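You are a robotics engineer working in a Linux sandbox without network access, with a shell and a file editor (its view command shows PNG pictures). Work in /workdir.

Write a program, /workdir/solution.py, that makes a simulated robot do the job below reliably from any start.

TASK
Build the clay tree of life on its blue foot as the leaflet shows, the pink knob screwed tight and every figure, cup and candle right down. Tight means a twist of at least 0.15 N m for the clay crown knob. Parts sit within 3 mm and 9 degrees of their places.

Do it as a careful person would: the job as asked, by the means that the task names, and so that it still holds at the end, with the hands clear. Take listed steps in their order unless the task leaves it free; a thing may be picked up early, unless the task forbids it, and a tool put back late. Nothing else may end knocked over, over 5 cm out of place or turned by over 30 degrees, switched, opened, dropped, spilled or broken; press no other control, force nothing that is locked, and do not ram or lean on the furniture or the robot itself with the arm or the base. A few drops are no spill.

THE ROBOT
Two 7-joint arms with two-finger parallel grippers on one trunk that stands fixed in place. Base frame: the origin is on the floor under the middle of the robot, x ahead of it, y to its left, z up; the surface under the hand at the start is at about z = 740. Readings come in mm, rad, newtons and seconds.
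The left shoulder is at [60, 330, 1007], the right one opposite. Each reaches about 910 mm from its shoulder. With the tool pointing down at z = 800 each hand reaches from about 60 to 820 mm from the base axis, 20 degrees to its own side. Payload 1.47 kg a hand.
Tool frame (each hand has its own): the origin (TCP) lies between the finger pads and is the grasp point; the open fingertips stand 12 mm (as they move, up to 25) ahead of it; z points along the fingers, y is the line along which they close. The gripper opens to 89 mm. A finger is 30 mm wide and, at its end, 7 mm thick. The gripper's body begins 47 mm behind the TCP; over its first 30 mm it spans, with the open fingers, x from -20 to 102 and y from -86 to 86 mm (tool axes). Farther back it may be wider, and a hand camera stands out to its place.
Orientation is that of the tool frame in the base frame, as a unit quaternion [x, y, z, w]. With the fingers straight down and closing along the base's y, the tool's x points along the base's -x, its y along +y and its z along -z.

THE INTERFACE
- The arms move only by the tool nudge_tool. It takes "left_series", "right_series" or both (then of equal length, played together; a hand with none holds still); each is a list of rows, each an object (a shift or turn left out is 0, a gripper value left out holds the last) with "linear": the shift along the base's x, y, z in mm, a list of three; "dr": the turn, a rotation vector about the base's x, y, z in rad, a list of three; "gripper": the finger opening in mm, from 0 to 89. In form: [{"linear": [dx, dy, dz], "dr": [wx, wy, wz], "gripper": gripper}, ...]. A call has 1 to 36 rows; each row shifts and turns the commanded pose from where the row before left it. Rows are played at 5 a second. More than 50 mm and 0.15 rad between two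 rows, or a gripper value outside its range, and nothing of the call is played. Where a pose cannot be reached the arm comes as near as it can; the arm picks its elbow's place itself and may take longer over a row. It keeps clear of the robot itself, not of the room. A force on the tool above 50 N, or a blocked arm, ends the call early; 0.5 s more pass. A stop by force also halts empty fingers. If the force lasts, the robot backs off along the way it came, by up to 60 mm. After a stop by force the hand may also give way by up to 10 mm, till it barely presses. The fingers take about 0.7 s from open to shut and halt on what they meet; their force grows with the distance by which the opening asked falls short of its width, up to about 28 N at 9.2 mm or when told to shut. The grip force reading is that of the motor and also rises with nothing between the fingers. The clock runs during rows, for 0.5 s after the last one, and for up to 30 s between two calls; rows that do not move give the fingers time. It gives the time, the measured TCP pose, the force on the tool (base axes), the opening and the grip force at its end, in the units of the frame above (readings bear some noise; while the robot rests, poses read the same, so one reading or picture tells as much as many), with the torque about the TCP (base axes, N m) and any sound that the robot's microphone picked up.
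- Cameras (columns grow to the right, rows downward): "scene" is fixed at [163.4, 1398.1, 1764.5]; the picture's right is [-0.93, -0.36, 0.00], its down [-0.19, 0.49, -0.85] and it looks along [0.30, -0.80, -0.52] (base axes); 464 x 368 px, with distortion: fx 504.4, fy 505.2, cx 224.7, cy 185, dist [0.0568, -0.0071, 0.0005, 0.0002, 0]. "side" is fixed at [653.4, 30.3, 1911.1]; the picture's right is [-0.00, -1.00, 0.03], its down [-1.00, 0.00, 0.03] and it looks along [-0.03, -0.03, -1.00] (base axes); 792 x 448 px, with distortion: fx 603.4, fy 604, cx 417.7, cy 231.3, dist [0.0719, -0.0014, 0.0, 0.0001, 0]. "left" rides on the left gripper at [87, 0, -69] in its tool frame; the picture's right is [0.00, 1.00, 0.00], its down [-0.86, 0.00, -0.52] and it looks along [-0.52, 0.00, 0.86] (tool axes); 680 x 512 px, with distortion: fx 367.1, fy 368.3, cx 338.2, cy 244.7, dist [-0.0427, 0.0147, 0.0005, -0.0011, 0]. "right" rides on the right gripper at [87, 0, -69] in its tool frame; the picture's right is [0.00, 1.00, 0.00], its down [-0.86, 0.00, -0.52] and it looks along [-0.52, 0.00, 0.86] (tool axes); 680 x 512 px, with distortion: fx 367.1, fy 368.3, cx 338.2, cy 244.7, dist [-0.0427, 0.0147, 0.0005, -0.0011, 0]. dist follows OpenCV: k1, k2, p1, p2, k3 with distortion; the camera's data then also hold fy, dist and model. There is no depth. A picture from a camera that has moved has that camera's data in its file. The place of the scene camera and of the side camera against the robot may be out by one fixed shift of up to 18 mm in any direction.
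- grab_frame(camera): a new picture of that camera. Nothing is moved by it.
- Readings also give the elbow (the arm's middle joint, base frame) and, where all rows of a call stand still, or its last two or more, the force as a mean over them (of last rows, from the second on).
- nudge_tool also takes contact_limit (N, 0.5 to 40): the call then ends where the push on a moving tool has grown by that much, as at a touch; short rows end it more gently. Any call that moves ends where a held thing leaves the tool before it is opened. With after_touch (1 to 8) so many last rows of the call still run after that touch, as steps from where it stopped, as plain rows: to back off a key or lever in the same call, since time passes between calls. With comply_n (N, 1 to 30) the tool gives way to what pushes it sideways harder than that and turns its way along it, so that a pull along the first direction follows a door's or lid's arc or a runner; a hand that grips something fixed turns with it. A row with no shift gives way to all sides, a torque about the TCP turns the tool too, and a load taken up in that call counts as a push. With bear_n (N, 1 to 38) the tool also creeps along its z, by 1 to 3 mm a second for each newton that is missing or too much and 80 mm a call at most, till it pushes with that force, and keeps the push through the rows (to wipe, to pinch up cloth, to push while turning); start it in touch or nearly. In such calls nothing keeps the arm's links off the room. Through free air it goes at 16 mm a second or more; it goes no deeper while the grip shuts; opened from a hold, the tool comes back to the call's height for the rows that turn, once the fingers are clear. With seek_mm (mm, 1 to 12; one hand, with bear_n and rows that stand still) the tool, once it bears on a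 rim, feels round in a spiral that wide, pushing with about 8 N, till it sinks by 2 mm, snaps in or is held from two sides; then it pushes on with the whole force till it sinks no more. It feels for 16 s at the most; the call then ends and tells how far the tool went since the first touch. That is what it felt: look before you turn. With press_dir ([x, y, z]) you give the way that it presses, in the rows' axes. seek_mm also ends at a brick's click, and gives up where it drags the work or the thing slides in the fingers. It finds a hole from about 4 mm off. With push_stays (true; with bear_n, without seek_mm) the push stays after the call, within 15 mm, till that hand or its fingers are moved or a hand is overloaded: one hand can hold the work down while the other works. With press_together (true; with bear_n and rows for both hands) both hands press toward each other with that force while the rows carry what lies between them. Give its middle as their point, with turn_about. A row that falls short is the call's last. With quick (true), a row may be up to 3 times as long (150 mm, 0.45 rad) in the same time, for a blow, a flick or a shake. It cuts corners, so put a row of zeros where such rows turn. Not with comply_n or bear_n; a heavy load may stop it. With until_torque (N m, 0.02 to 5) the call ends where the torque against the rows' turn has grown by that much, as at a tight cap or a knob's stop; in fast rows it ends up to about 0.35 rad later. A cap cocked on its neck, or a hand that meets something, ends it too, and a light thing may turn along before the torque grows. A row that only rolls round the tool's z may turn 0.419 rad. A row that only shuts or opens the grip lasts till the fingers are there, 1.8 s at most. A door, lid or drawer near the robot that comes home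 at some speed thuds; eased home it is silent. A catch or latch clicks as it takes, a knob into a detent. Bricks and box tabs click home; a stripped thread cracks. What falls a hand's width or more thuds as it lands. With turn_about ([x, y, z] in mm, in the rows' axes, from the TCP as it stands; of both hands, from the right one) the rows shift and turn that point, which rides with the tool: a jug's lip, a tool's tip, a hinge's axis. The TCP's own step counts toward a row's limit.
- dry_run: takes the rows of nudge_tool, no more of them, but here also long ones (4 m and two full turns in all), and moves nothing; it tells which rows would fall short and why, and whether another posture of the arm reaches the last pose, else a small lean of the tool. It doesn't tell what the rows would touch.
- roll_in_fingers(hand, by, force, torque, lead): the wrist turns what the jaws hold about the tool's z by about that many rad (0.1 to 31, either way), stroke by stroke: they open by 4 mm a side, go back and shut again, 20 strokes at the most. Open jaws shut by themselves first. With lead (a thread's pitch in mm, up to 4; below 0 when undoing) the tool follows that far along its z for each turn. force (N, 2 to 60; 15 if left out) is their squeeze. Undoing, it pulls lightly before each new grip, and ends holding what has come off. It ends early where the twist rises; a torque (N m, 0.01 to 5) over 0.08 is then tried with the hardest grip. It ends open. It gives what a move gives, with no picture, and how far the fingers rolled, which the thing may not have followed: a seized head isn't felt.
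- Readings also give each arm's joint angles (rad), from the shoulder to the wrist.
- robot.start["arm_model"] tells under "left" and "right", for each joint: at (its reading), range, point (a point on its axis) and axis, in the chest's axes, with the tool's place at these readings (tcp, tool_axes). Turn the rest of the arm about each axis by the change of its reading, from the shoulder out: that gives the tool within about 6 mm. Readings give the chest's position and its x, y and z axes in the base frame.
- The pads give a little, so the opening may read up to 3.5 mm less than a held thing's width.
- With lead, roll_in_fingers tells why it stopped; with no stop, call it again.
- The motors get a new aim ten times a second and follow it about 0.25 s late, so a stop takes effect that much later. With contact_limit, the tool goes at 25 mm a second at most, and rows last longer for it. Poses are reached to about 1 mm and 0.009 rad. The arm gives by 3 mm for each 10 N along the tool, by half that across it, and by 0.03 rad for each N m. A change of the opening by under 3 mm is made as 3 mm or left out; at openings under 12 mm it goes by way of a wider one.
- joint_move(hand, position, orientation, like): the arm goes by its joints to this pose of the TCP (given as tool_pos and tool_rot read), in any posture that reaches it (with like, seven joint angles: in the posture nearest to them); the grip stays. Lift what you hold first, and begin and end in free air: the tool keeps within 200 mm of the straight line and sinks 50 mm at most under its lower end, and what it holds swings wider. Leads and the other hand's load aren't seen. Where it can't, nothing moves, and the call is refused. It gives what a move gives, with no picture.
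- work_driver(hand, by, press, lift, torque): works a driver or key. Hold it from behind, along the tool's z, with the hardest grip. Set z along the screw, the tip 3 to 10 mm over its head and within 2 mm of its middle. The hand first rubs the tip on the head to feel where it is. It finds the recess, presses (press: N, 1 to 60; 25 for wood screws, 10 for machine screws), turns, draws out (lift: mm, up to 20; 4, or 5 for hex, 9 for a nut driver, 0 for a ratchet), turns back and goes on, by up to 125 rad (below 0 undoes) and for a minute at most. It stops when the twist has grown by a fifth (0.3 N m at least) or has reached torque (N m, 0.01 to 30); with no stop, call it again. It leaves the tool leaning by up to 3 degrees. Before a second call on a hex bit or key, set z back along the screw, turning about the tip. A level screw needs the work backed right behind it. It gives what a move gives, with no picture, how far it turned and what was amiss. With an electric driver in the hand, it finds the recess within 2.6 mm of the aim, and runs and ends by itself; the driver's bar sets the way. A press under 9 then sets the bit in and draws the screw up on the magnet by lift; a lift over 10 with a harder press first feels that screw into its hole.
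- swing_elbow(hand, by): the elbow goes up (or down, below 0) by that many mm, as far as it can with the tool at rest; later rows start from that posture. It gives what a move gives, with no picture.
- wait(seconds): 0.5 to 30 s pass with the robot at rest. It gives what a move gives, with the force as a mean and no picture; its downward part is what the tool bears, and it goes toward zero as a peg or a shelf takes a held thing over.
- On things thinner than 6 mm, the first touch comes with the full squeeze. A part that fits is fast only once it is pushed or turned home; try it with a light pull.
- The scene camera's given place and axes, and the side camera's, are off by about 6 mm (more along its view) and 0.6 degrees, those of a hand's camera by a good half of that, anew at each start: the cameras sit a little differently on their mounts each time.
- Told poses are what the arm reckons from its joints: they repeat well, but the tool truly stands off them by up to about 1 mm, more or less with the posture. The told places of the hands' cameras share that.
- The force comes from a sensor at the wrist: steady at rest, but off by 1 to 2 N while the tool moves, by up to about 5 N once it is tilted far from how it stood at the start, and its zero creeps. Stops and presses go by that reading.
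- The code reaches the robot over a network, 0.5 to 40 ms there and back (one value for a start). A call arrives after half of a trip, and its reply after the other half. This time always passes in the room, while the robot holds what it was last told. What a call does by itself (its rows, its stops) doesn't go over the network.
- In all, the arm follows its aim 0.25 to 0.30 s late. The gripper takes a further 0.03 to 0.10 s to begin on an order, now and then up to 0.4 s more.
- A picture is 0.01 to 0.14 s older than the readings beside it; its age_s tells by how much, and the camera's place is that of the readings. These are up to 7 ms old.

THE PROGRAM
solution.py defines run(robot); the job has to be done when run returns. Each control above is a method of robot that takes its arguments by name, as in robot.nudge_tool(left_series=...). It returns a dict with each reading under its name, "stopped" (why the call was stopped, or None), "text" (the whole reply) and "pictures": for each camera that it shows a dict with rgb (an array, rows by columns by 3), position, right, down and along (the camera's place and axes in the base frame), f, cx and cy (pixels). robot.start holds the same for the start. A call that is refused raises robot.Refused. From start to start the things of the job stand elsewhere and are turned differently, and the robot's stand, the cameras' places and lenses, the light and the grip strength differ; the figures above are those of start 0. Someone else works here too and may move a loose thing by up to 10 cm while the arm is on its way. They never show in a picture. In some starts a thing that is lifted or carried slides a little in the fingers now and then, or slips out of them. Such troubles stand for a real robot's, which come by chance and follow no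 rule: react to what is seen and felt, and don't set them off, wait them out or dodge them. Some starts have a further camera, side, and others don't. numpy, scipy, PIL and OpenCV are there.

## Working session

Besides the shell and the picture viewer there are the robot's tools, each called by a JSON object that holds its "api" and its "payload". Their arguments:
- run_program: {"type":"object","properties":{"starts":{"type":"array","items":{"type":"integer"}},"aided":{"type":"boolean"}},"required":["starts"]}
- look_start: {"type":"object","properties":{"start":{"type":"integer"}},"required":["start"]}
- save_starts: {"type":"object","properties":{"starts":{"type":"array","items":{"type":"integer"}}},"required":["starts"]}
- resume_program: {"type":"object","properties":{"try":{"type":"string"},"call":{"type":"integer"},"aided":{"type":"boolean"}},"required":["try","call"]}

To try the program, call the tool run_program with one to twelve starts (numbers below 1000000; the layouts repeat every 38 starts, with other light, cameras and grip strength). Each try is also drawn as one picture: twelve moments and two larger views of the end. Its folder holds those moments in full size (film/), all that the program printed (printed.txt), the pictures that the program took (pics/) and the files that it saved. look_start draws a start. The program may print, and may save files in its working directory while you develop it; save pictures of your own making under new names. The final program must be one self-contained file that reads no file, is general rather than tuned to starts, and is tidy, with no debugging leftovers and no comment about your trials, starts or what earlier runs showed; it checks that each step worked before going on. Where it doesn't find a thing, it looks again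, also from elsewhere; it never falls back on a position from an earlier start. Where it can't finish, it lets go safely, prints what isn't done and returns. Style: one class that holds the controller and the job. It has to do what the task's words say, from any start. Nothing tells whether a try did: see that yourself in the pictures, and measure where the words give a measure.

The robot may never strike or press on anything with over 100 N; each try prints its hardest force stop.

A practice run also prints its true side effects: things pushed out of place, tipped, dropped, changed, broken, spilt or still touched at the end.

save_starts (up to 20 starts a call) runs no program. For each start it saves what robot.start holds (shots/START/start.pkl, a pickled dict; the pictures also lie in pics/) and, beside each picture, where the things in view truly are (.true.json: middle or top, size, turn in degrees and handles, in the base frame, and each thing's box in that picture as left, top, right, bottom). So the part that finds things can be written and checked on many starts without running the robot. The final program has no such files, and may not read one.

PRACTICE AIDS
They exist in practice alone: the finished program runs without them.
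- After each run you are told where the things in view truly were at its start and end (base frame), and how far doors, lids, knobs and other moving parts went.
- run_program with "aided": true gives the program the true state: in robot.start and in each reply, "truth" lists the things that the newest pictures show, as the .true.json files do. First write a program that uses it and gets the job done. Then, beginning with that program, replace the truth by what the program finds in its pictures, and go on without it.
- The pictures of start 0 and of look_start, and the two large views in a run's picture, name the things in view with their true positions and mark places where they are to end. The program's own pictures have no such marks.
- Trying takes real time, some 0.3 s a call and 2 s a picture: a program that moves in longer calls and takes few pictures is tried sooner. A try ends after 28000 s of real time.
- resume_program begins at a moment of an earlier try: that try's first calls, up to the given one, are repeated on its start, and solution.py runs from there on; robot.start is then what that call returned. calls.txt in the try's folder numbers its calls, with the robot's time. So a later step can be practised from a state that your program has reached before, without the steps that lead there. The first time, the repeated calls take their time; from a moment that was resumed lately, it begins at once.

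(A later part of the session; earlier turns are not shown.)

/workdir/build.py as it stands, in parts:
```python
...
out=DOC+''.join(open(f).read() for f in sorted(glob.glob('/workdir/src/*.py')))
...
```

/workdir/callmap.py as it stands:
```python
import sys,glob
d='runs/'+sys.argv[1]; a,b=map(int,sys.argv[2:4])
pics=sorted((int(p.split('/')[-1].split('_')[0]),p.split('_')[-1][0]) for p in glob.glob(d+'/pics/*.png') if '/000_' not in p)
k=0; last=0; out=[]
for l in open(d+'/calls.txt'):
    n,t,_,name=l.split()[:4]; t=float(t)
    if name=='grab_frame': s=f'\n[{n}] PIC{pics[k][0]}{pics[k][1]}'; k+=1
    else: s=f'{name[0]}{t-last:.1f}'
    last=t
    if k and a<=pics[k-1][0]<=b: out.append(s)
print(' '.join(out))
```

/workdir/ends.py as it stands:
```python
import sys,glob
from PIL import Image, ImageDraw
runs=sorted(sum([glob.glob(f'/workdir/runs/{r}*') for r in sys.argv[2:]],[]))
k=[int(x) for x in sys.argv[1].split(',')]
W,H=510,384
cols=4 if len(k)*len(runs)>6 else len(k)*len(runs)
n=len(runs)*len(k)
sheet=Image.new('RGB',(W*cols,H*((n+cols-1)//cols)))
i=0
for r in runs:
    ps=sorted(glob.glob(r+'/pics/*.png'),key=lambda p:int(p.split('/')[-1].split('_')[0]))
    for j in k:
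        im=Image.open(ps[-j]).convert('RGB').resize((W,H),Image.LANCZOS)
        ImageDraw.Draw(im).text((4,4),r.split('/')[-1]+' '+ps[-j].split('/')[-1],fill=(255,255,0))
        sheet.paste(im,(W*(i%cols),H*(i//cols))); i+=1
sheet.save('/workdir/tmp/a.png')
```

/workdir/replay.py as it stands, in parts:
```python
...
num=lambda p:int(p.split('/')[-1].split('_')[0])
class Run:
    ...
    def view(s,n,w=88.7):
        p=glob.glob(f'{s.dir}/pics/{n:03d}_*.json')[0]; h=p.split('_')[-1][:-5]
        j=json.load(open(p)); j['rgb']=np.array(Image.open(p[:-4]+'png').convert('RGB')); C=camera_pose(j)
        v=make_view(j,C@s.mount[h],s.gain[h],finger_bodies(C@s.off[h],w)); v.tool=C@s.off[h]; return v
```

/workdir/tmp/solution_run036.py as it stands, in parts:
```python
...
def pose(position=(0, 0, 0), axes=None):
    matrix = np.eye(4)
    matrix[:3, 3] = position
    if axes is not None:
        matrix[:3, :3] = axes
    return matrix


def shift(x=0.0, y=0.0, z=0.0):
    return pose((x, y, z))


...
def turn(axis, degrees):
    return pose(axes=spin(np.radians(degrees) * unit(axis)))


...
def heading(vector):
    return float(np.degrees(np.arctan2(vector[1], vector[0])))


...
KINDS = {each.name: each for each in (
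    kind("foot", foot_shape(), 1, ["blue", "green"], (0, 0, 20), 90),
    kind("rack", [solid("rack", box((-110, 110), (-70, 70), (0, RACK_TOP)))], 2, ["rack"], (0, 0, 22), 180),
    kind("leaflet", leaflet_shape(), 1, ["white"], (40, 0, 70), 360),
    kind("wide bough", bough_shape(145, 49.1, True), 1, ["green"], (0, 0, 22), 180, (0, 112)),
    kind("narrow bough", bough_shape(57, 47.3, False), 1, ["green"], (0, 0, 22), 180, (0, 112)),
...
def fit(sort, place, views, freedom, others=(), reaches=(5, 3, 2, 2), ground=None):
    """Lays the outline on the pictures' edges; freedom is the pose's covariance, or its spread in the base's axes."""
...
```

View /workdir/tmp/a.png

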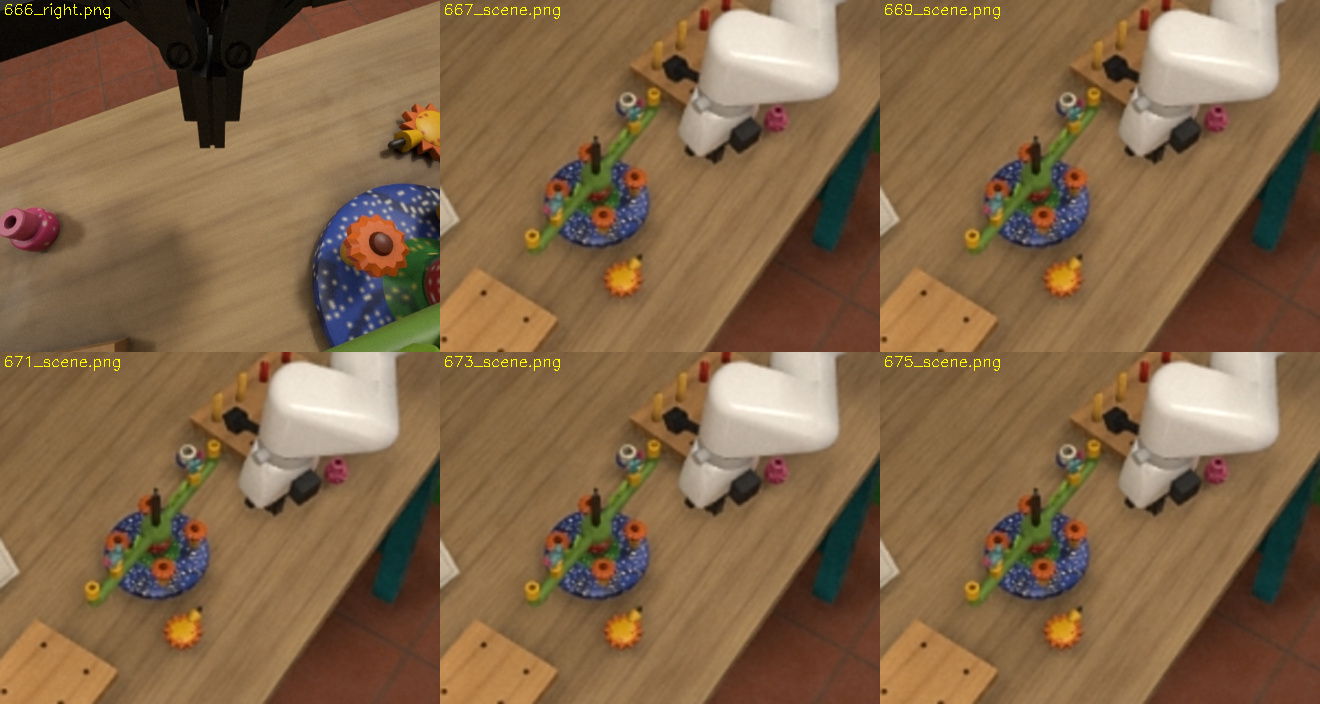

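```bash
cd /workdir && python3 callmap.py 036_start160 560 1130 | cut -c1-100 | awk 'NF>5' | tail -62; cat > t54.py <<'EOF'
from replay import *
r=Run(sys.argv[1]); x,y,a,b=map(float,sys.argv[2:6]); N=KINDS['narrow bough']; P=shift(x,y,740)@turn(Z,90); out=[]
for p in sorted(glob.glob(r.dir+'/pics/*.json'),key=num):
    if a<=num(p)<=b:
        v=r.view(num(p),45); f=max((fit(N,P@shift(z=126)@turn(Z,d),[v],(3,3,.3,.1,.1,4),[(KINDS['wide bough'].solids,P@shift(z=58))],(12,9,6,4,3,2)) for d in(0,-5)),key=lambda f:f.edges)
        if f.edges>.35 and f.area>500: out.append(f'{num(p)}:{heading(f.pose[:3,0])-90:.1f}')
print(*out)
EOF
python3 t54.py 036_start160 600 100 560 1280
```

```text
[526] PIC573r d1.7 n3.9 n0.7 n0.8 n0.7 n0.8 n0.7 n0.8 n0.8 n0.8 n0.7 n0.8 n0.7 n0.9 n2.0 w1.0 
[543] PIC591l d23.8 n3.0 n0.9 w1.0 
[552] PIC601l n22.5 d0.2 n5.7 w1.0 
[557] PIC606l n2.7 n1.5 n1.5 n1.7 d0.5 n4.4 w1.0 
[569] PIC619l n1.6 n0.7 n0.7 n0.8 n0.7 n0.8 n0.7 n0.7 n0.8 n0.7 n0.8 n0.7 n0.7 n0.8 n1.3 n1.4 n1.3 n
[595] PIC645l d1.4 n4.2 n1.2 w1.0 
[604] PIC654l n1.8 d0.2 n6.6 w1.0 
[609] PIC660l n2.7 n1.5 n1.1 n1.8 d0.2 n5.1 w1.0 
[621] PIC672l n1.2 n0.7 n0.8 n0.7 n0.7 n1.0 n0.7 n0.8 n0.7 n0.7 n0.8 n0.7 n0.8 n0.7 n1.1 n0.8 n0.7 n
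[643] PIC694l d1.7 n3.9 d0.3 n2.7 w1.0 
[653] PIC705r n2.2 d0.1 n4.8 w1.0 
[658] PIC710r n2.6 n1.6 n1.1 n1.7 d0.3 n4.3 w1.1 
[670] PIC722r n1.1 n0.8 n0.7 n0.8 n0.7 n0.7 n0.8 n0.7 n1.6 n1.9 w1.0 
[682] PIC734r d1.5 n4.0 n1.0 d0.2 n3.9 w1.0 
[689] PIC741l n2.3 n2.7 r55.1 w1.0 
[694] PIC748l n4.4 n0.7 r55.1 w1.0 
[699] PIC754l n4.6 n0.7 r25.8 w1.0 
[704] PIC759l n4.2 n0.8 n0.9 n1.6 n8.9 n11.7 n1.4 n1.9 w1.1 
[718] PIC774l n2.0 n2.7 r24.1 w1.0 
[723] PIC779l n1.4 n0.7 n1.0 n1.5 n10.6 n1.1 n2.0 w1.0 
[732] PIC788l d0.9 n3.7 n1.1 w1.1 
[741] PIC798l n1.6 d0.4 n7.7 w1.0 
[746] PIC803l n2.6 n1.6 n1.1 n1.7 d0.2 n5.0 w1.0 
[758] PIC815l n1.1 n0.8 n0.7 n0.8 n0.7 n0.8 n0.7 n0.7 n0.8 n0.7 n1.1 n2.0 w1.0 
[772] PIC829l d0.8 n3.4 d0.1 n2.8 n1.1 w1.0 
[783] PIC840r n1.6 d0.2 n5.1 w1.0 
[788] PIC846r n2.6 n1.5 n1.1 n1.8 d0.2 n4.9 w1.1 
[800] PIC858r n1.2 n0.8 n0.7 n0.8 n0.7 n0.7 n0.8 n0.7 n0.8 n0.7 n1.0 n1.9 w1.0 
[814] PIC872r d1.8 n3.8 d0.2 n5.3 n1.2 w1.0 
[825] PIC883l n1.8 d0.1 n3.3 w1.0 
[830] PIC888l n2.6 n1.6 n0.9 n1.8 d0.4 n4.9 w1.0 
[842] PIC901l n1.6 n0.7 n0.8 n0.7 n0.8 n0.7 n0.8 n0.8 n0.8 n0.7 n1.4 n1.9 w1.0 
[856] PIC915l d0.7 n2.9 j4.0 d0.1 n3.0 n1.1 w1.0 
[868] PIC927r d0.4 n4.6 n1.3 d0.1 n3.0 w1.0 
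[875] PIC934r n2.6 n1.6 n1.1 n1.7 d0.2 n4.6 w1.0 
[887] PIC946r n1.6 n0.7 n0.8 n0.7 n0.7 n0.8 n0.7 n0.8 n0.8 n0.7 n0.8 n1.5 n2.0 w1.0 
[902] PIC962r d7.0 n4.0 j4.0 d0.3 n4.7 n1.1 w1.1 
[914] PIC974l n5.8 d0.1 n1.1 w1.0 
[919] PIC979l n2.6 n1.6 n1.4 n1.8 d0.3 n5.3 w1.0 
[927] PIC987l d0.2 n1.4 n1.3 n0.7 n0.8 n0.7 n1.0 n1.9 d0.4 n3.4 d0.2 n3.6 n1.2 w1.0 
[946] PIC1007r d0.8 n5.0 j3.6 n1.2 d0.1 n3.9 w1.0 
[954] PIC1015r n2.6 n1.6 n1.4 n2.2 d0.2 n3.7 d0.3 n3.2 n0.9 w1.0 
[965] PIC1026l d0.9 n7.8 n1.5 w1.0 
[970] PIC1031l d1.3 n5.6 d0.2 n3.7 n1.5 w1.0 
[981] PIC1042r d0.6 n4.9 j3.7 n1.2 d0.1 n3.7 w1.0 
[989] PIC1050r n2.5 n1.8 n1.4 n1.8 d0.2 n5.6 w1.0 
[1005] PIC1067l d1.0 n2.9 n1.4 n0.7 n0.8 n0.7 n0.7 n1.6 n0.7 n0.9 n0.9 n0.7 n0.7 n1.4 n2.7 w1.0 
[1022] PIC1084r d1.3 n4.5 n1.2 w1.0 
[1031] PIC1093r n2.0 d0.1 n4.3 w1.0 
[1036] PIC1098r n2.6 n1.6 n0.9 n1.7 d0.4 n5.3 w1.0 
[1048] PIC1110r n1.2 n0.8 n0.7 n0.8 n0.7 n0.7 n0.8 n1.1 n0.7 n0.7 n0.8 n1.3 n2.0 w1.0 
[1063] PIC1126r d0.4 n4.6 n1.1 w1.0
694:1.4 718:1.7 722:1.8 734:1.5 741:1.4 748:1.5 754:1.4 759:-4.4 770:-4.9 774:-4.8 779:-4.5 788:-4.8 811:-4.8 815:-4.9 829:-4.8 854:-4.7 858:-4.7 872:-4.7 1026:-4.8 1031:-5.5 1059:-1.0 1268:-4.7 1272:-4.8 1276:-4.6
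```

```bash
cd /workdir && python3 ends.py 1,3 036_start && cmp solution.py tmp/solution_run036.py && echo same
```

```text
same
```

View /workdir/tmp/a.png

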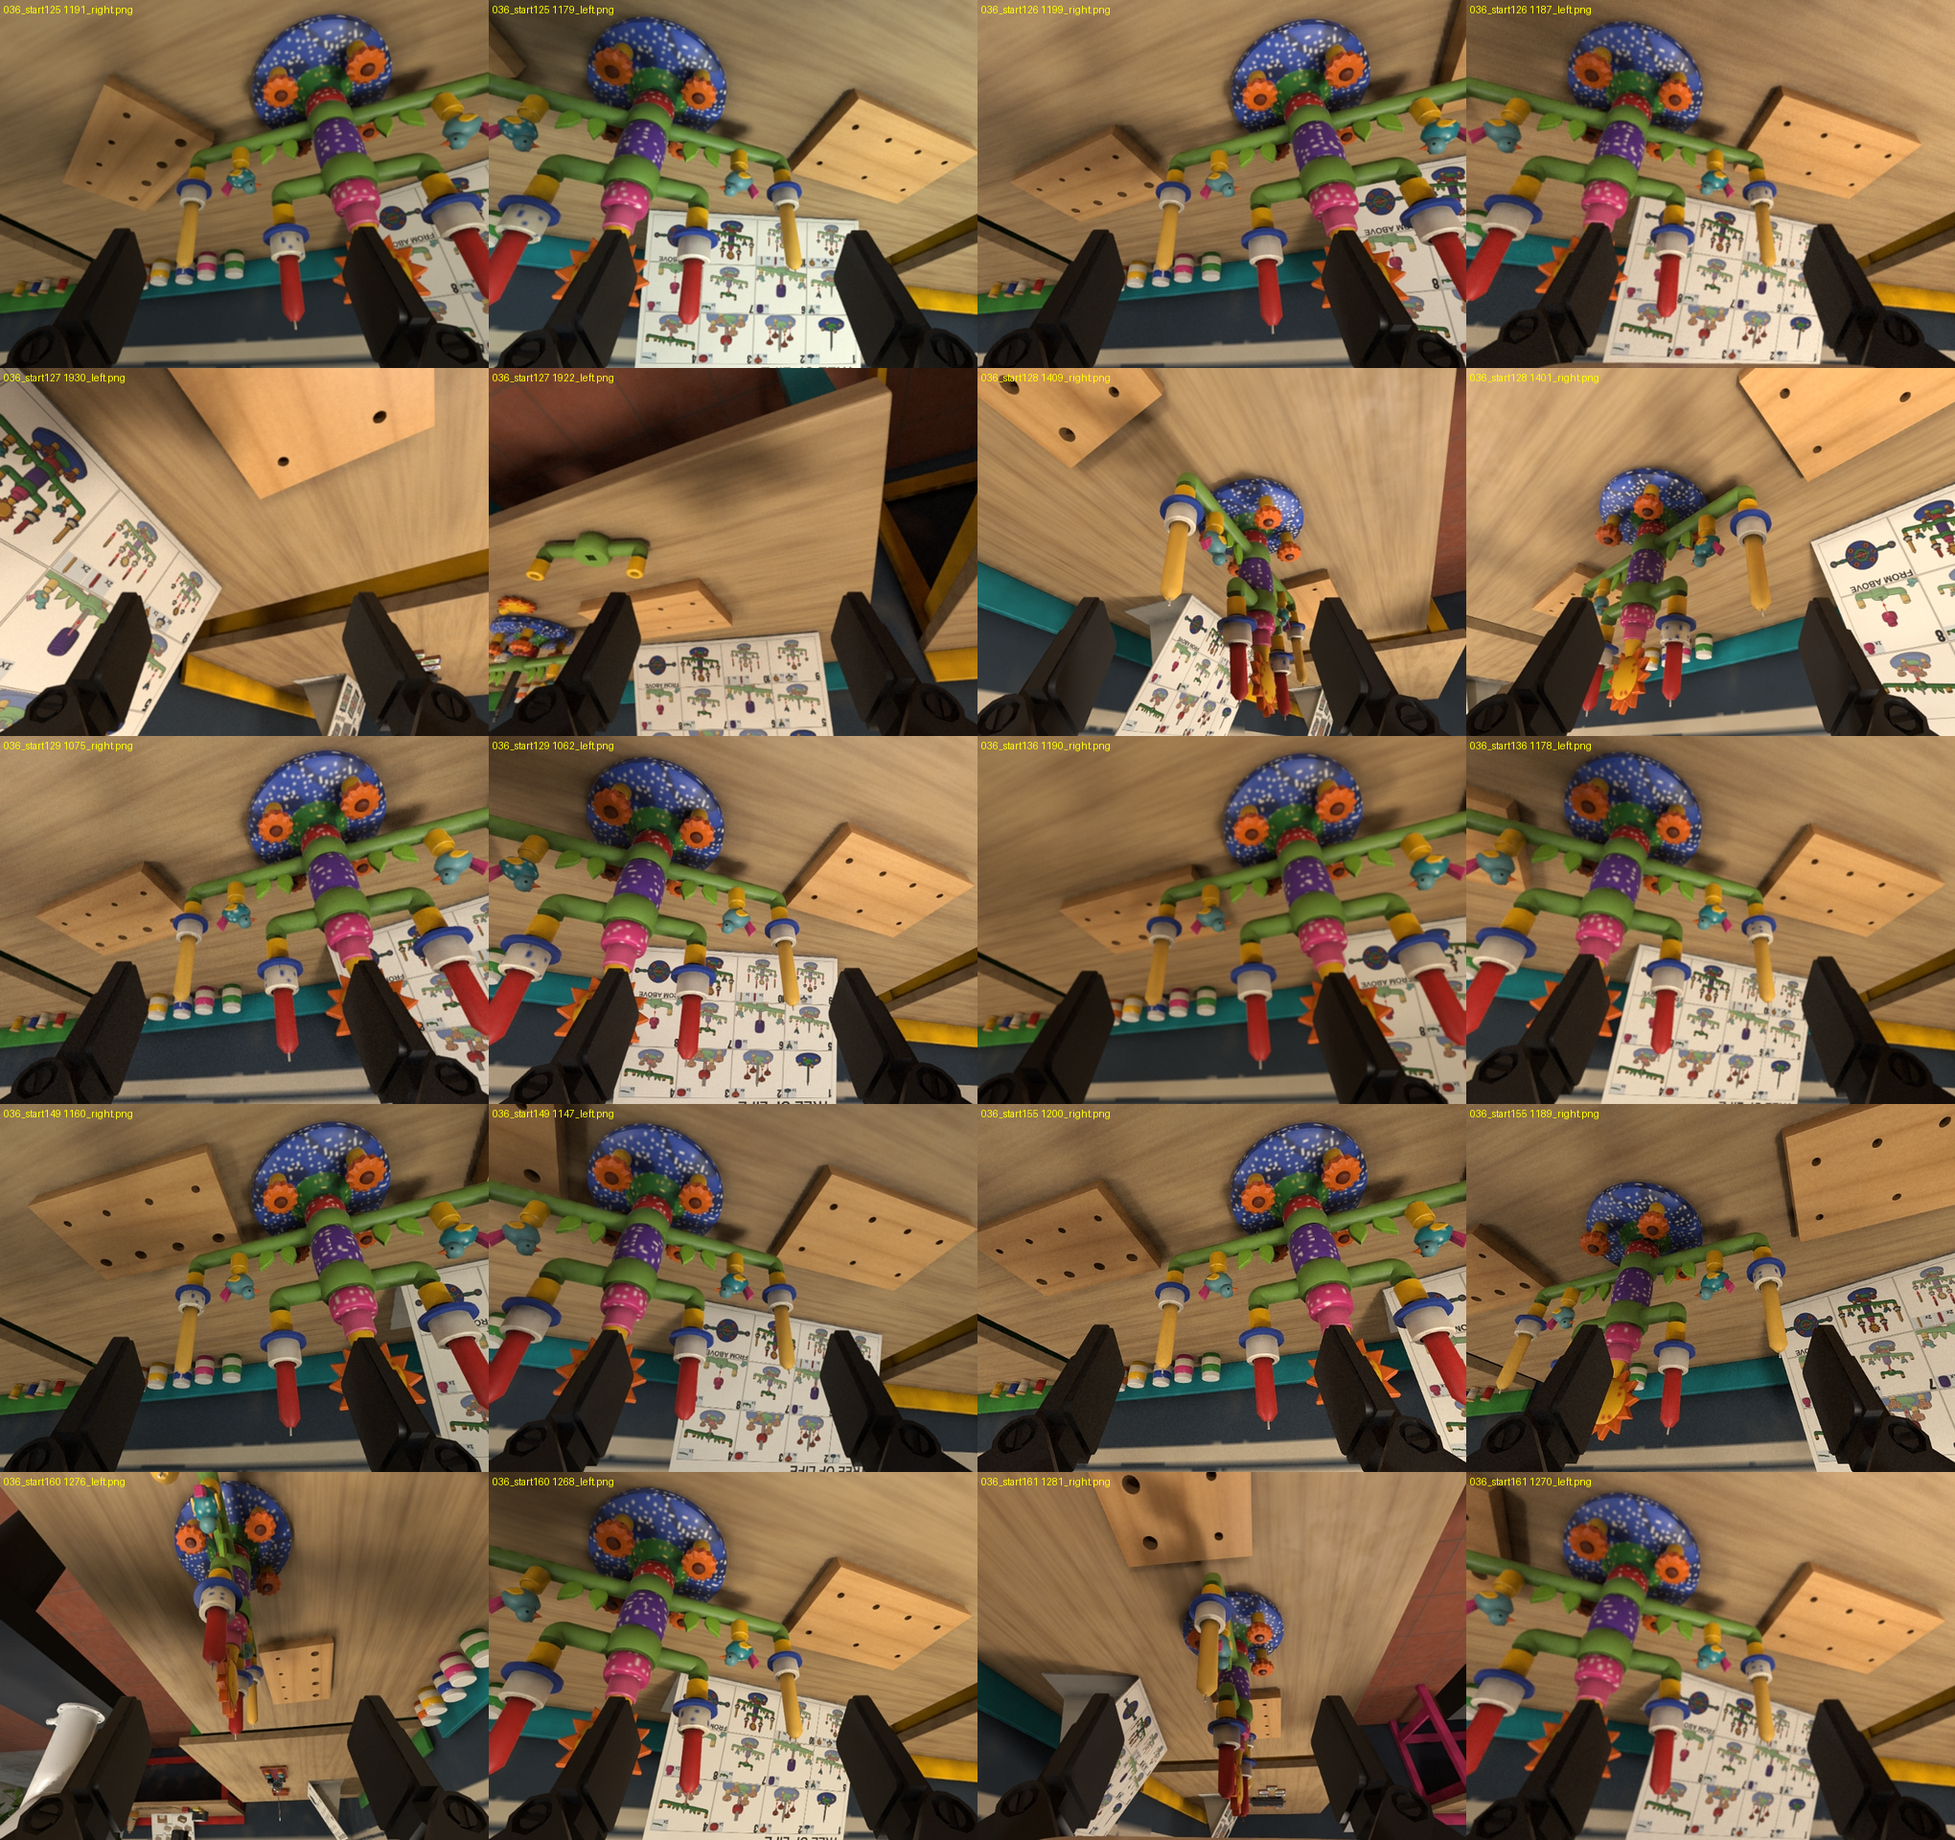

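{"api": "run_program", "payload": {"starts": [130,131,132,133,134,135,137,138,139,140]}}

```text
start 130: the program ran to its end; ended at 1838 s after 1139 calls; force stops 0; side effects: none; picture: runs/038_start130/film.png
truly, at the start (base frame, mm): short trunk bead middle [556.0, -194.0, 751.0], turned 33.0 degrees; wide clay bough middle [421.0, -142.0, 765.0], turned -82.0 degrees; tall trunk bead middle [507.0, -535.0, 762.0], turned 172.0 degrees; narrow clay bough middle [446.0, 182.0, 764.0], turned 123.0 degrees; clay marigold middle [608.0, 79.0, 759.0], turned 169.0 degrees; clay candle cup middle [655.0, -257.0, 767.0], turned -56.0 degrees; long candle middle [715.0, -217.0, 783.0], turned -56.0 degrees; clay marigold middle [403.0, 336.0, 759.0], turned -76.0 degrees; clay candle cup middle [687.0, -304.0, 767.0], turned -56.0 degrees; long candle middle [747.0, -264.0, 783.0], turned -56.0 degrees; clay marigold middle [489.0, 345.0, 759.0], turned -71.0 degrees; clay candle cup middle [718.0, -350.0, 767.0], turned -56.0 degrees; short candle middle [778.0, -310.0, 773.0], turned -56.0 degrees; clay marigold middle [593.0, 426.0, 759.0], turned -163.0 degrees; clay candle cup middle [749.0, -397.0, 767.0], turned -56.0 degrees; short candle middle [809.0, -356.0, 773.0], turned -56.0 degrees
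truly, at the end (base frame, mm): short trunk bead middle [601.0, -51.0, 787.0], turned 164.0 degrees; wide clay bough middle [600.0, -50.0, 823.0], turned 90.0 degrees; tall trunk bead middle [600.0, -50.0, 844.0], turned -101.0 degrees; narrow clay bough middle [600.0, -50.0, 890.0], turned 89.0 degrees; clay marigold middle [639.0, -89.0, 782.0], turned -120.0 degrees; clay candle cup middle [599.0, -195.0, 853.0], turned -135.0 degrees; long candle middle [599.0, -195.0, 895.0], turned -120.0 degrees; clay marigold middle [562.0, -89.0, 782.0], turned 0.0 degrees; clay candle cup middle [601.0, 7.0, 919.0], turned -99.0 degrees; long candle middle [600.0, 94.0, 895.0], turned -19.0 degrees; clay marigold middle [561.0, -12.0, 782.0], turned -90.0 degrees; clay candle cup middle [600.0, -107.0, 919.0], turned -99.0 degrees; short candle middle [602.0, 7.0, 951.0], turned 39.0 degrees; clay marigold middle [639.0, -11.0, 782.0], turned -1.0 degrees; clay candle cup middle [600.0, 95.0, 853.0], turned -33.0 degrees; short candle middle [600.0, -108.0, 951.0], turned 7.0 degrees
The tree is built.

start 131: the program ran to its end; ended at 2031 s after 1220 calls; force stops 0; side effects: none; picture: runs/038_start131/film.png
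truly, at the start (base frame, mm): short trunk bead middle [758.0, -287.0, 751.0], turned 49.0 degrees; wide clay bough middle [379.0, -21.0, 765.0], turned -80.0 degrees; tall trunk bead middle [523.0, -169.0, 762.0], turned -3.0 degrees; narrow clay bough middle [383.0, 229.0, 764.0], turned -89.0 degrees; clay marigold middle [455.0, 269.0, 759.0], turned 76.0 degrees; clay candle cup middle [511.0, -251.0, 767.0], turned -95.0 degrees; long candle middle [582.0, -257.0, 783.0], turned -95.0 degrees; clay marigold middle [667.0, 362.0, 759.0], turned -120.0 degrees; clay candle cup middle [506.0, -307.0, 767.0], turned -95.0 degrees; long candle middle [577.0, -313.0, 783.0], turned -95.0 degrees; clay marigold middle [632.0, 68.0, 759.0], turned 16.0 degrees; clay candle cup middle [501.0, -362.0, 767.0], turned -95.0 degrees; short candle middle [573.0, -369.0, 773.0], turned -95.0 degrees; clay marigold middle [563.0, 75.0, 759.0], turned -111.0 degrees; clay candle cup middle [496.0, -418.0, 767.0], turned -95.0 degrees; short candle middle [568.0, -424.0, 773.0], turned -95.0 degrees
truly, at the end (base frame, mm): short trunk bead middle [551.0, -49.0, 787.0], turned -148.0 degrees; wide clay bough middle [551.0, -50.0, 823.0], turned 90.0 degrees; tall trunk bead middle [551.0, -49.0, 844.0], turned 117.0 degrees; narrow clay bough middle [550.0, -50.0, 890.0], turned 90.0 degrees; clay marigold middle [511.0, -89.0, 782.0], turned 150.0 degrees; clay candle cup middle [551.0, -195.0, 853.0], turned -24.0 degrees; long candle middle [551.0, -195.0, 895.0], turned 115.0 degrees; clay marigold middle [590.0, -11.0, 782.0], turned 90.0 degrees; clay candle cup middle [551.0, 7.0, 919.0], turned -82.0 degrees; long candle middle [551.0, 96.0, 895.0], turned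 -102.0 degrees; clay marigold middle [512.0, -11.0, 782.0], turned -30.0 degrees; clay candle cup middle [550.0, -106.0, 919.0], turned -47.0 degrees; short candle middle [551.0, 8.0, 951.0], turned 15.0 degrees; clay marigold middle [589.0, -89.0, 782.0], turned -30.0 degrees; clay candle cup middle [551.0, 96.0, 853.0], turned -78.0 degrees; short candle middle [550.0, -106.0, 951.0], turned -37.0 degrees
short bead: the short bead has moved
short bead: the short bead is no longer where it was
narrow bough: the left hand fell short: stopped in row 6 (left hand): the held thing left the tool; the commanded pose is now the measured one
upper left cup: the right hand fell short: stopped in row 5 (right hand): the held thing left the tool; the commanded pose is now the measured one
The tree is built.

start 132: the program ran to its end; ended at 1759 s after 1081 calls; force stops 0; side effects: none; picture: runs/038_start132/film.png
truly, at the start (base frame, mm): short trunk bead middle [400.0, -338.0, 751.0], turned -5.0 degrees; wide clay bough middle [378.0, 112.0, 765.0], turned 74.0 degrees; tall trunk bead middle [361.0, -106.0, 762.0], turned 41.0 degrees; narrow clay bough middle [388.0, 399.0, 764.0], turned -93.0 degrees; clay marigold middle [448.0, 419.0, 759.0], turned -174.0 degrees; clay candle cup middle [580.0, -61.0, 767.0], turned -67.0 degrees; long candle middle [646.0, -33.0, 783.0], turned -67.0 degrees; clay marigold middle [525.0, 615.0, 759.0], turned -94.0 degrees; clay candle cup middle [602.0, -113.0, 767.0], turned -67.0 degrees; long candle middle [668.0, -85.0, 783.0], turned -67.0 degrees; clay marigold middle [680.0, 436.0, 759.0], turned -2.0 degrees; clay candle cup middle [623.0, -164.0, 767.0], turned -67.0 degrees; short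 candle middle [690.0, -137.0, 773.0], turned -67.0 degrees; clay marigold middle [664.0, 92.0, 759.0], turned 70.0 degrees; clay candle cup middle [645.0, -216.0, 767.0], turned -67.0 degrees; short candle middle [711.0, -188.0, 773.0], turned -67.0 degrees
truly, at the end (base frame, mm): short trunk bead middle [551.0, 150.0, 787.0], turned 140.0 degrees; wide clay bough middle [550.0, 150.0, 823.0], turned -90.0 degrees; tall trunk bead middle [551.0, 150.0, 844.0], turned 95.0 degrees; narrow clay bough middle [551.0, 150.0, 890.0], turned -89.0 degrees; clay marigold middle [511.0, 188.0, 782.0], turned 180.0 degrees; clay candle cup middle [550.0, 207.0, 919.0], turned -34.0 degrees; long candle middle [551.0, 296.0, 895.0], turned 32.0 degrees; clay marigold middle [589.0, 110.0, 782.0], turned 0.0 degrees; clay candle cup middle [550.0, 5.0, 853.0], turned 89.0 degrees; long candle middle [550.0, 4.0, 895.0], turned -116.0 degrees; clay marigold middle [589.0, 189.0, 782.0], turned -150.0 degrees; clay candle cup middle [551.0, 295.0, 853.0], turned 38.0 degrees; short candle middle [550.0, 207.0, 951.0], turned 57.0 degrees; clay marigold middle [512.0, 111.0, 782.0], turned 30.0 degrees; clay candle cup middle [552.0, 93.0, 919.0], turned -65.0 degrees; short candle middle [552.0, 94.0, 951.0], turned -11.0 degrees
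The tree is built.

start 133: the program ran to its end; ended at 1812 s after 1142 calls; force stops 0; side effects: none; picture: runs/038_start133/film.png
truly, at the start (base frame, mm): short trunk bead middle [603.0, -391.0, 751.0], turned -180.0 degrees; wide clay bough middle [362.0, -6.0, 765.0], turned -94.0 degrees; tall trunk bead middle [331.0, -250.0, 762.0], turned 63.0 degrees; narrow clay bough middle [363.0, 309.0, 764.0], turned -104.0 degrees; clay marigold middle [394.0, 195.0, 759.0], turned 40.0 degrees; clay candle cup middle [414.0, -276.0, 767.0], turned -82.0 degrees; long candle middle [485.0, -266.0, 783.0], turned -82.0 degrees; clay marigold middle [432.0, 31.0, 759.0], turned -86.0 degrees; clay candle cup middle [422.0, -332.0, 767.0], turned -82.0 degrees; long candle middle [493.0, -322.0, 783.0], turned -82.0 degrees; clay marigold middle [565.0, 430.0, 759.0], turned 171.0 degrees; clay candle cup middle [430.0, -387.0, 767.0], turned -82.0 degrees; short candle middle [501.0, -377.0, 773.0], turned -82.0 degrees; clay marigold middle [687.0, -2.0, 759.0], turned -107.0 degrees; clay candle cup middle [438.0, -443.0, 767.0], turned -82.0 degrees; short candle middle [509.0, -433.0, 773.0], turned -82.0 degrees
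truly, at the end (base frame, mm): short trunk bead middle [551.0, -50.0, 787.0], turned -154.0 degrees; wide clay bough middle [550.0, -50.0, 823.0], turned 90.0 degrees; tall trunk bead middle [550.0, -50.0, 844.0], turned -168.0 degrees; narrow clay bough middle [550.0, -50.0, 890.0], turned -90.0 degrees; clay marigold middle [511.0, -89.0, 782.0], turned 60.0 degrees; clay candle cup middle [550.0, -195.0, 853.0], turned -175.0 degrees; long candle middle [550.0, -195.0, 895.0], turned 56.0 degrees; clay marigold middle [589.0, -11.0, 782.0], turned 150.0 degrees; clay candle cup middle [551.0, 95.0, 853.0], turned -34.0 degrees; long candle middle [551.0, 96.0, 895.0], turned 27.0 degrees; clay marigold middle [512.0, -11.0, 782.0], turned 150.0 degrees; clay candle cup middle [550.0, 7.0, 919.0], turned 121.0 degrees; short candle middle [550.0, 6.0, 951.0], turned -156.0 degrees; clay marigold middle [589.0, -89.0, 782.0], turned -29.0 degrees; clay candle cup middle [550.0, -107.0, 919.0], turned -162.0 degrees; short candle middle [551.0, -107.0, 951.0], turned 25.0 degrees
knob: the knob has moved
The tree is built.

start 134: the program ran to its end; ended at 1633 s after 1051 calls; force stops 0; side effects: none; picture: runs/038_start134/film.png
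truly, at the start (base frame, mm): short trunk bead middle [438.0, -356.0, 751.0], turned 91.0 degrees; wide clay bough middle [352.0, -12.0, 765.0], turned -80.0 degrees; tall trunk bead middle [543.0, -441.0, 762.0], turned -10.0 degrees; narrow clay bough middle [379.0, 469.0, 764.0], turned 178.0 degrees; clay marigold middle [609.0, 336.0, 759.0], turned -72.0 degrees; clay candle cup middle [535.0, -158.0, 767.0], turned -74.0 degrees; long candle middle [604.0, -138.0, 783.0], turned -74.0 degrees; clay marigold middle [592.0, 144.0, 759.0], turned -69.0 degrees; clay candle cup middle [550.0, -211.0, 767.0], turned -74.0 degrees; long candle middle [620.0, -192.0, 783.0], turned -74.0 degrees; clay marigold middle [329.0, 288.0, 759.0], turned -150.0 degrees; clay candle cup middle [566.0, -265.0, 767.0], turned -74.0 degrees; short candle middle [635.0, -246.0, 773.0], turned -74.0 degrees; clay marigold middle [387.0, 342.0, 759.0], turned 95.0 degrees; clay candle cup middle [581.0, -319.0, 767.0], turned -74.0 degrees; short candle middle [650.0, -300.0, 773.0], turned -74.0 degrees
truly, at the end (base frame, mm): short trunk bead middle [500.0, -1.0, 787.0], turned 39.0 degrees; wide clay bough middle [500.0, 0.0, 823.0], turned 90.0 degrees; tall trunk bead middle [500.0, 1.0, 844.0], turned 59.0 degrees; narrow clay bough middle [500.0, 0.0, 890.0], turned -90.0 degrees; clay marigold middle [539.0, -39.0, 782.0], turned -61.0 degrees; clay candle cup middle [500.0, -145.0, 853.0], turned -81.0 degrees; long candle middle [500.0, -146.0, 895.0], turned -126.0 degrees; clay marigold middle [461.0, -39.0, 782.0], turned -60.0 degrees; clay candle cup middle [501.0, 146.0, 853.0], turned -24.0 degrees; long candle middle [500.0, 146.0, 895.0], turned -75.0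 degrees; clay marigold middle [539.0, 38.0, 782.0], turned 59.0 degrees; clay candle cup middle [500.0, 57.0, 919.0], turned 131.0 degrees; short candle middle [500.0, -58.0, 951.0], turned 180.0 degrees; clay marigold middle [462.0, 39.0, 782.0], turned -30.0 degrees; clay candle cup middle [500.0, -57.0, 919.0], turned -43.0 degrees; short candle middle [500.0, 57.0, 951.0], turned 70.0 degrees
The tree is built.

start 135: the program ran to its end; ended at 1742 s after 1122 calls; force stops 0; side effects: none; picture: runs/038_start135/film.png
truly, at the start (base frame, mm): short trunk bead middle [659.0, -516.0, 751.0], turned -24.0 degrees; wide clay bough middle [471.0, -210.0, 765.0], turned 88.0 degrees; tall trunk bead middle [897.0, -413.0, 762.0], turned -63.0 degrees; narrow clay bough middle [482.0, 220.0, 764.0], turned 119.0 degrees; clay marigold middle [577.0, 439.0, 759.0], turned 40.0 degrees; clay candle cup middle [587.0, -228.0, 767.0], turned -102.0 degrees; long candle middle [657.0, -243.0, 783.0], turned -102.0 degrees; clay marigold middle [770.0, -17.0, 759.0], turned -177.0 degrees; clay candle cup middle [575.0, -283.0, 767.0], turned -102.0 degrees; long candle middle [646.0, -298.0, 783.0], turned -102.0 degrees; clay marigold middle [667.0, 80.0, 759.0], turned 42.0 degrees; clay candle cup middle [564.0, -338.0, 767.0], turned -102.0 degrees; short candle middle [634.0, -353.0, 773.0], turned -102.0 degrees; clay marigold middle [483.0, 8.0, 759.0], turned 105.0 degrees; clay candle cup middle [552.0, -392.0, 767.0], turned -102.0 degrees; short candle middle [623.0, -407.0, 773.0], turned -102.0 degrees
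truly, at the end (base frame, mm): short trunk bead middle [651.0, -50.0, 787.0], turned 49.0 degrees; wide clay bough middle [650.0, -50.0, 823.0], turned -91.0 degrees; tall trunk bead middle [650.0, -50.0, 844.0], turned -98.0 degrees; narrow clay bough middle [650.0, -50.0, 890.0], turned 88.0 degrees; clay marigold middle [611.0, -89.0, 782.0], turned -120.0 degrees; clay candle cup middle [652.0, 95.0, 853.0], turned -35.0 degrees; long candle middle [649.0, -196.0, 895.0], turned -144.0 degrees; clay marigold middle [611.0, -11.0, 782.0], turned 120.0 degrees; clay candle cup middle [649.0, -195.0, 853.0], turned 158.0 degrees; long candle middle [652.0, 96.0, 895.0], turned -149.0 degrees; clay marigold middle [689.0, -89.0, 782.0], turned 90.0 degrees; clay candle cup middle [648.0, -106.0, 919.0], turned -142.0 degrees; short candle middle [652.0, 8.0, 951.0], turned 49.0 degrees; clay marigold middle [690.0, -11.0, 782.0], turned 120.0 degrees; clay candle cup middle [652.0, 7.0, 919.0], turned -148.0 degrees; short candle middle [648.0, -106.0, 951.0], turned 62.0 degrees
The tree is built.

start 137: the program ran to its end; ended at 1779 s after 1112 calls; force stops 0; side effects: none; picture: runs/038_start137/film.png
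truly, at the start (base frame, mm): short trunk bead middle [771.0, -44.0, 751.0], turned 167.0 degrees; wide clay bough middle [427.0, -117.0, 765.0], turned -91.0 degrees; tall trunk bead middle [673.0, -263.0, 762.0], turned -24.0 degrees; narrow clay bough middle [468.0, 129.0, 764.0], turned 71.0 degrees; clay marigold middle [535.0, 424.0, 759.0], turned 148.0 degrees; clay candle cup middle [519.0, -261.0, 767.0], turned -95.0 degrees; long candle middle [591.0, -267.0, 783.0], turned -95.0 degrees; clay marigold middle [768.0, 302.0, 759.0], turned 52.0 degrees; clay candle cup middle [514.0, -316.0, 767.0], turned -95.0 degrees; long candle middle [586.0, -322.0, 783.0], turned -95.0 degrees; clay marigold middle [584.0, 80.0, 759.0], turned -126.0 degrees; clay candle cup middle [510.0, -372.0, 767.0], turned -95.0 degrees; short candle middle [581.0, -378.0, 773.0], turned -95.0 degrees; clay marigold middle [504.0, -180.0, 759.0], turned -168.0 degrees; clay candle cup middle [505.0, -428.0, 767.0], turned -95.0 degrees; short candle middle [577.0, -434.0, 773.0], turned -95.0 degrees
truly, at the end (base frame, mm): short trunk bead middle [650.0, -50.0, 787.0], turned 15.0 degrees; wide clay bough middle [650.0, -50.0, 823.0], turned -91.0 degrees; tall trunk bead middle [650.0, -50.0, 844.0], turned 32.0 degrees; narrow clay bough middle [650.0, -51.0, 890.0], turned 90.0 degrees; clay marigold middle [689.0, -11.0, 782.0], turned 0.0 degrees; clay candle cup middle [652.0, 95.0, 853.0], turned -3.0 degrees; long candle middle [649.0, -195.0, 895.0], turned -15.0 degrees; clay marigold middle [611.0, -89.0, 782.0], turned 29.0 degrees; clay candle cup middle [651.0, 7.0, 919.0], turned -34.0 degrees; long candle middle [653.0, 95.0, 895.0], turned -141.0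 degrees; clay marigold middle [689.0, -90.0, 782.0], turned -150.0 degrees; clay candle cup middle [649.0, -195.0, 853.0], turned 86.0 degrees; short candle middle [651.0, 7.0, 951.0], turned -76.0 degrees; clay marigold middle [612.0, -11.0, 782.0], turned 59.0 degrees; clay candle cup middle [650.0, -107.0, 919.0], turned 39.0 degrees; short candle middle [650.0, -107.0, 951.0], turned -26.0 degrees
The tree is built.

start 138: the program ran to its end; ended at 1920 s after 1167 calls; force stops 0; side effects: none; picture: runs/038_start138/film.png
truly, at the start (base frame, mm): short trunk bead middle [426.0, -508.0, 751.0], turned -122.0 degrees; wide clay bough middle [428.0, -104.0, 765.0], turned -95.0 degrees; tall trunk bead middle [457.0, -351.0, 762.0], turned -147.0 degrees; narrow clay bough middle [410.0, 170.0, 764.0], turned -100.0 degrees; clay marigold middle [471.0, 218.0, 759.0], turned 179.0 degrees; clay candle cup middle [652.0, -270.0, 767.0], turned -126.0 degrees; long candle middle [711.0, -312.0, 783.0], turned -126.0 degrees; clay marigold middle [535.0, 62.0, 759.0], turned -86.0 degrees; clay candle cup middle [620.0, -316.0, 767.0], turned -126.0 degrees; long candle middle [678.0, -358.0, 783.0], turned -126.0 degrees; clay marigold middle [690.0, 244.0, 759.0], turned -175.0 degrees; clay candle cup middle [587.0, -361.0, 767.0], turned -126.0 degrees; short candle middle [645.0, -403.0, 773.0], turned -126.0 degrees; clay marigold middle [672.0, 400.0, 759.0], turned -138.0 degrees; clay candle cup middle [554.0, -406.0, 767.0], turned -126.0 degrees; short candle middle [612.0, -448.0, 773.0], turned -126.0 degrees
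truly, at the end (base frame, mm): short trunk bead middle [600.0, -50.0, 787.0], turned -49.0 degrees; wide clay bough middle [600.0, -50.0, 823.0], turned 90.0 degrees; tall trunk bead middle [600.0, -50.0, 844.0], turned -91.0 degrees; narrow clay bough middle [600.0, -50.0, 890.0], turned -91.0 degrees; clay marigold middle [561.0, -89.0, 782.0], turned 149.0 degrees; clay candle cup middle [601.0, 95.0, 853.0], turned -12.0 degrees; long candle middle [601.0, 96.0, 895.0], turned 166.0 degrees; clay marigold middle [639.0, -89.0, 782.0], turned -30.0 degrees; clay candle cup middle [599.0, -106.0, 919.0], turned -105.0 degrees; long candle middle [600.0, -196.0, 895.0], turned 155.0 degrees; clay marigold middle [561.0, -11.0, 782.0], turned 121.0 degrees; clay candle cup middle [601.0, 7.0, 919.0], turned -127.0 degrees; short candle middle [599.0, -106.0, 951.0], turned -26.0 degrees; clay marigold middle [639.0, -11.0, 782.0], turned -180.0 degrees; clay candle cup middle [600.0, -195.0, 853.0], turned -156.0 degrees; short candle middle [601.0, 8.0, 951.0], turned 37.0 degrees
The tree is built.

start 139: the program ran to its end; ended at 2003 s after 1192 calls; force stops 0; side effects: none; picture: runs/038_start139/film.png
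truly, at the start (base frame, mm): short trunk bead middle [356.0, -507.0, 751.0], turned -150.0 degrees; wide clay bough middle [307.0, 19.0, 765.0], turned -86.0 degrees; tall trunk bead middle [377.0, -85.0, 762.0], turned 177.0 degrees; narrow clay bough middle [304.0, 275.0, 764.0], turned -82.0 degrees; clay marigold middle [369.0, 359.0, 759.0], turned -38.0 degrees; clay candle cup middle [560.0, -237.0, 767.0], turned -75.0 degrees; long candle middle [630.0, -218.0, 783.0], turned -75.0 degrees; clay marigold middle [600.0, 443.0, 759.0], turned -83.0 degrees; clay candle cup middle [575.0, -291.0, 767.0], turned -75.0 degrees; long candle middle [644.0, -272.0, 783.0], turned -75.0 degrees; clay marigold middle [468.0, 148.0, 759.0], turned 30.0 degrees; clay candle cup middle [589.0, -345.0, 767.0], turned -75.0 degrees; short candle middle [659.0, -326.0, 773.0], turned -75.0 degrees; clay marigold middle [521.0, 464.0, 759.0], turned -23.0 degrees; clay candle cup middle [604.0, -399.0, 767.0], turned -75.0 degrees; short candle middle [673.0, -380.0, 773.0], turned -75.0 degrees
truly, at the end (base frame, mm): short trunk bead middle [501.0, 0.0, 787.0], turned -83.0 degrees; wide clay bough middle [501.0, 0.0, 823.0], turned 90.0 degrees; tall trunk bead middle [501.0, 0.0, 844.0], turned -63.0 degrees; narrow clay bough middle [500.0, 0.0, 890.0], turned 89.0 degrees; clay marigold middle [461.0, -39.0, 782.0], turned -120.0 degrees; clay candle cup middle [501.0, -145.0, 853.0], turned -29.0 degrees; long candle middle [501.0, -145.0, 895.0], turned -147.0 degrees; clay marigold middle [539.0, -39.0, 782.0], turned 89.0 degrees; clay candle cup middle [501.0, 145.0, 853.0], turned 48.0 degrees; long candle middle [501.0, 146.0, 895.0], turned 84.0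 degrees; clay marigold middle [462.0, 39.0, 782.0], turned -30.0 degrees; clay candle cup middle [501.0, 57.0, 919.0], turned -33.0 degrees; short candle middle [500.0, -57.0, 951.0], turned -163.0 degrees; clay marigold middle [539.0, 39.0, 782.0], turned -150.0 degrees; clay candle cup middle [500.0, -57.0, 919.0], turned 67.0 degrees; short candle middle [502.0, 57.0, 951.0], turned -162.0 degrees
near right marigold: the left hand was stopped: stopped in row 6 (left hand): the held thing left the tool; the commanded pose is now the measured one
wide bough: the right hand was stopped: stopped in row 6 (right hand): the held thing left the tool; the commanded pose is now the measured one
upper left cup: the right hand fell short: stopped in row 6 (right hand): the held thing left the tool; the commanded pose is now the measured one
The tree is built.

start 140: the program ran to its end; ended at 1928 s after 1214 calls; force stops 0; side effects: none; picture: runs/038_start140/film.png
truly, at the start (base frame, mm): short trunk bead middle [523.0, -84.0, 751.0], turned 29.0 degrees; wide clay bough middle [405.0, 42.0, 765.0], turned -88.0 degrees; tall trunk bead middle [483.0, -406.0, 762.0], turned 32.0 degrees; narrow clay bough middle [422.0, 328.0, 764.0], turned -93.0 degrees; clay marigold middle [616.0, 496.0, 759.0], turned 173.0 degrees; clay candle cup middle [592.0, -163.0, 767.0], turned -90.0 degrees; long candle middle [664.0, -163.0, 783.0], turned -90.0 degrees; clay marigold middle [719.0, 107.0, 759.0], turned -121.0 degrees; clay candle cup middle [592.0, -219.0, 767.0], turned -90.0 degrees; long candle middle [664.0, -219.0, 783.0], turned -90.0 degrees; clay marigold middle [750.0, -29.0, 759.0], turned 157.0 degrees; clay candle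 cup middle [592.0, -275.0, 767.0], turned -90.0 degrees; short candle middle [664.0, -275.0, 773.0], turned -90.0 degrees; clay marigold middle [740.0, 458.0, 751.0], turned -96.0 degrees; clay candle cup middle [592.0, -331.0, 767.0], turned -90.0 degrees; short candle middle [664.0, -331.0, 773.0], turned -90.0 degrees
truly, at the end (base frame, mm): short trunk bead middle [600.0, 49.0, 787.0], turned 30.0 degrees; wide clay bough middle [600.0, 50.0, 823.0], turned 90.0 degrees; tall trunk bead middle [600.0, 50.0, 844.0], turned 63.0 degrees; narrow clay bough middle [600.0, 50.0, 890.0], turned -90.0 degrees; clay marigold middle [561.0, 11.0, 782.0], turned -90.0 degrees; clay candle cup middle [599.0, -95.0, 853.0], turned 129.0 degrees; long candle middle [600.0, 196.0, 895.0], turned -75.0 degrees; clay marigold middle [639.0, 89.0, 782.0], turned 150.0 degrees; clay candle cup middle [600.0, -7.0, 919.0], turned -124.0 degrees; long candle middle [600.0, -95.0, 895.0], turned -92.0 degrees; clay marigold middle [639.0, 11.0, 782.0], turned -150.0 degrees; clay candle cup middle [600.0, 195.0, 853.0], turned -139.0 degrees; short candle middle [600.0, -7.0, 951.0], turned 37.0 degrees; clay marigold middle [561.0, 89.0, 782.0], turned -30.0 degrees; clay candle cup middle [600.0, 107.0, 919.0], turned 34.0 degrees; short candle middle [600.0, 108.0, 951.0], turned -76.0 degrees
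far left marigold: the marigold has moved
far left marigold: the marigold is no longer where it was
lower right cup: the right hand was stopped: stopped in row 6 (right hand): the held thing left the tool; the commanded pose is now the measured one
The tree is built.
```

```bash
cd /workdir && cmp solution.py tmp/solution_run036.py && echo same && python3 ends.py 1,3 038_start && ls -la tmp/a.png && wc -l solution.py && python3 -c "import ast;ast.parse(open('solution.py').read());print('ok')"
```

```text
same
-rw-r--r-- 1 agent agent 5580100 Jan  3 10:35 tmp/a.png
2364 solution.py
ok
```

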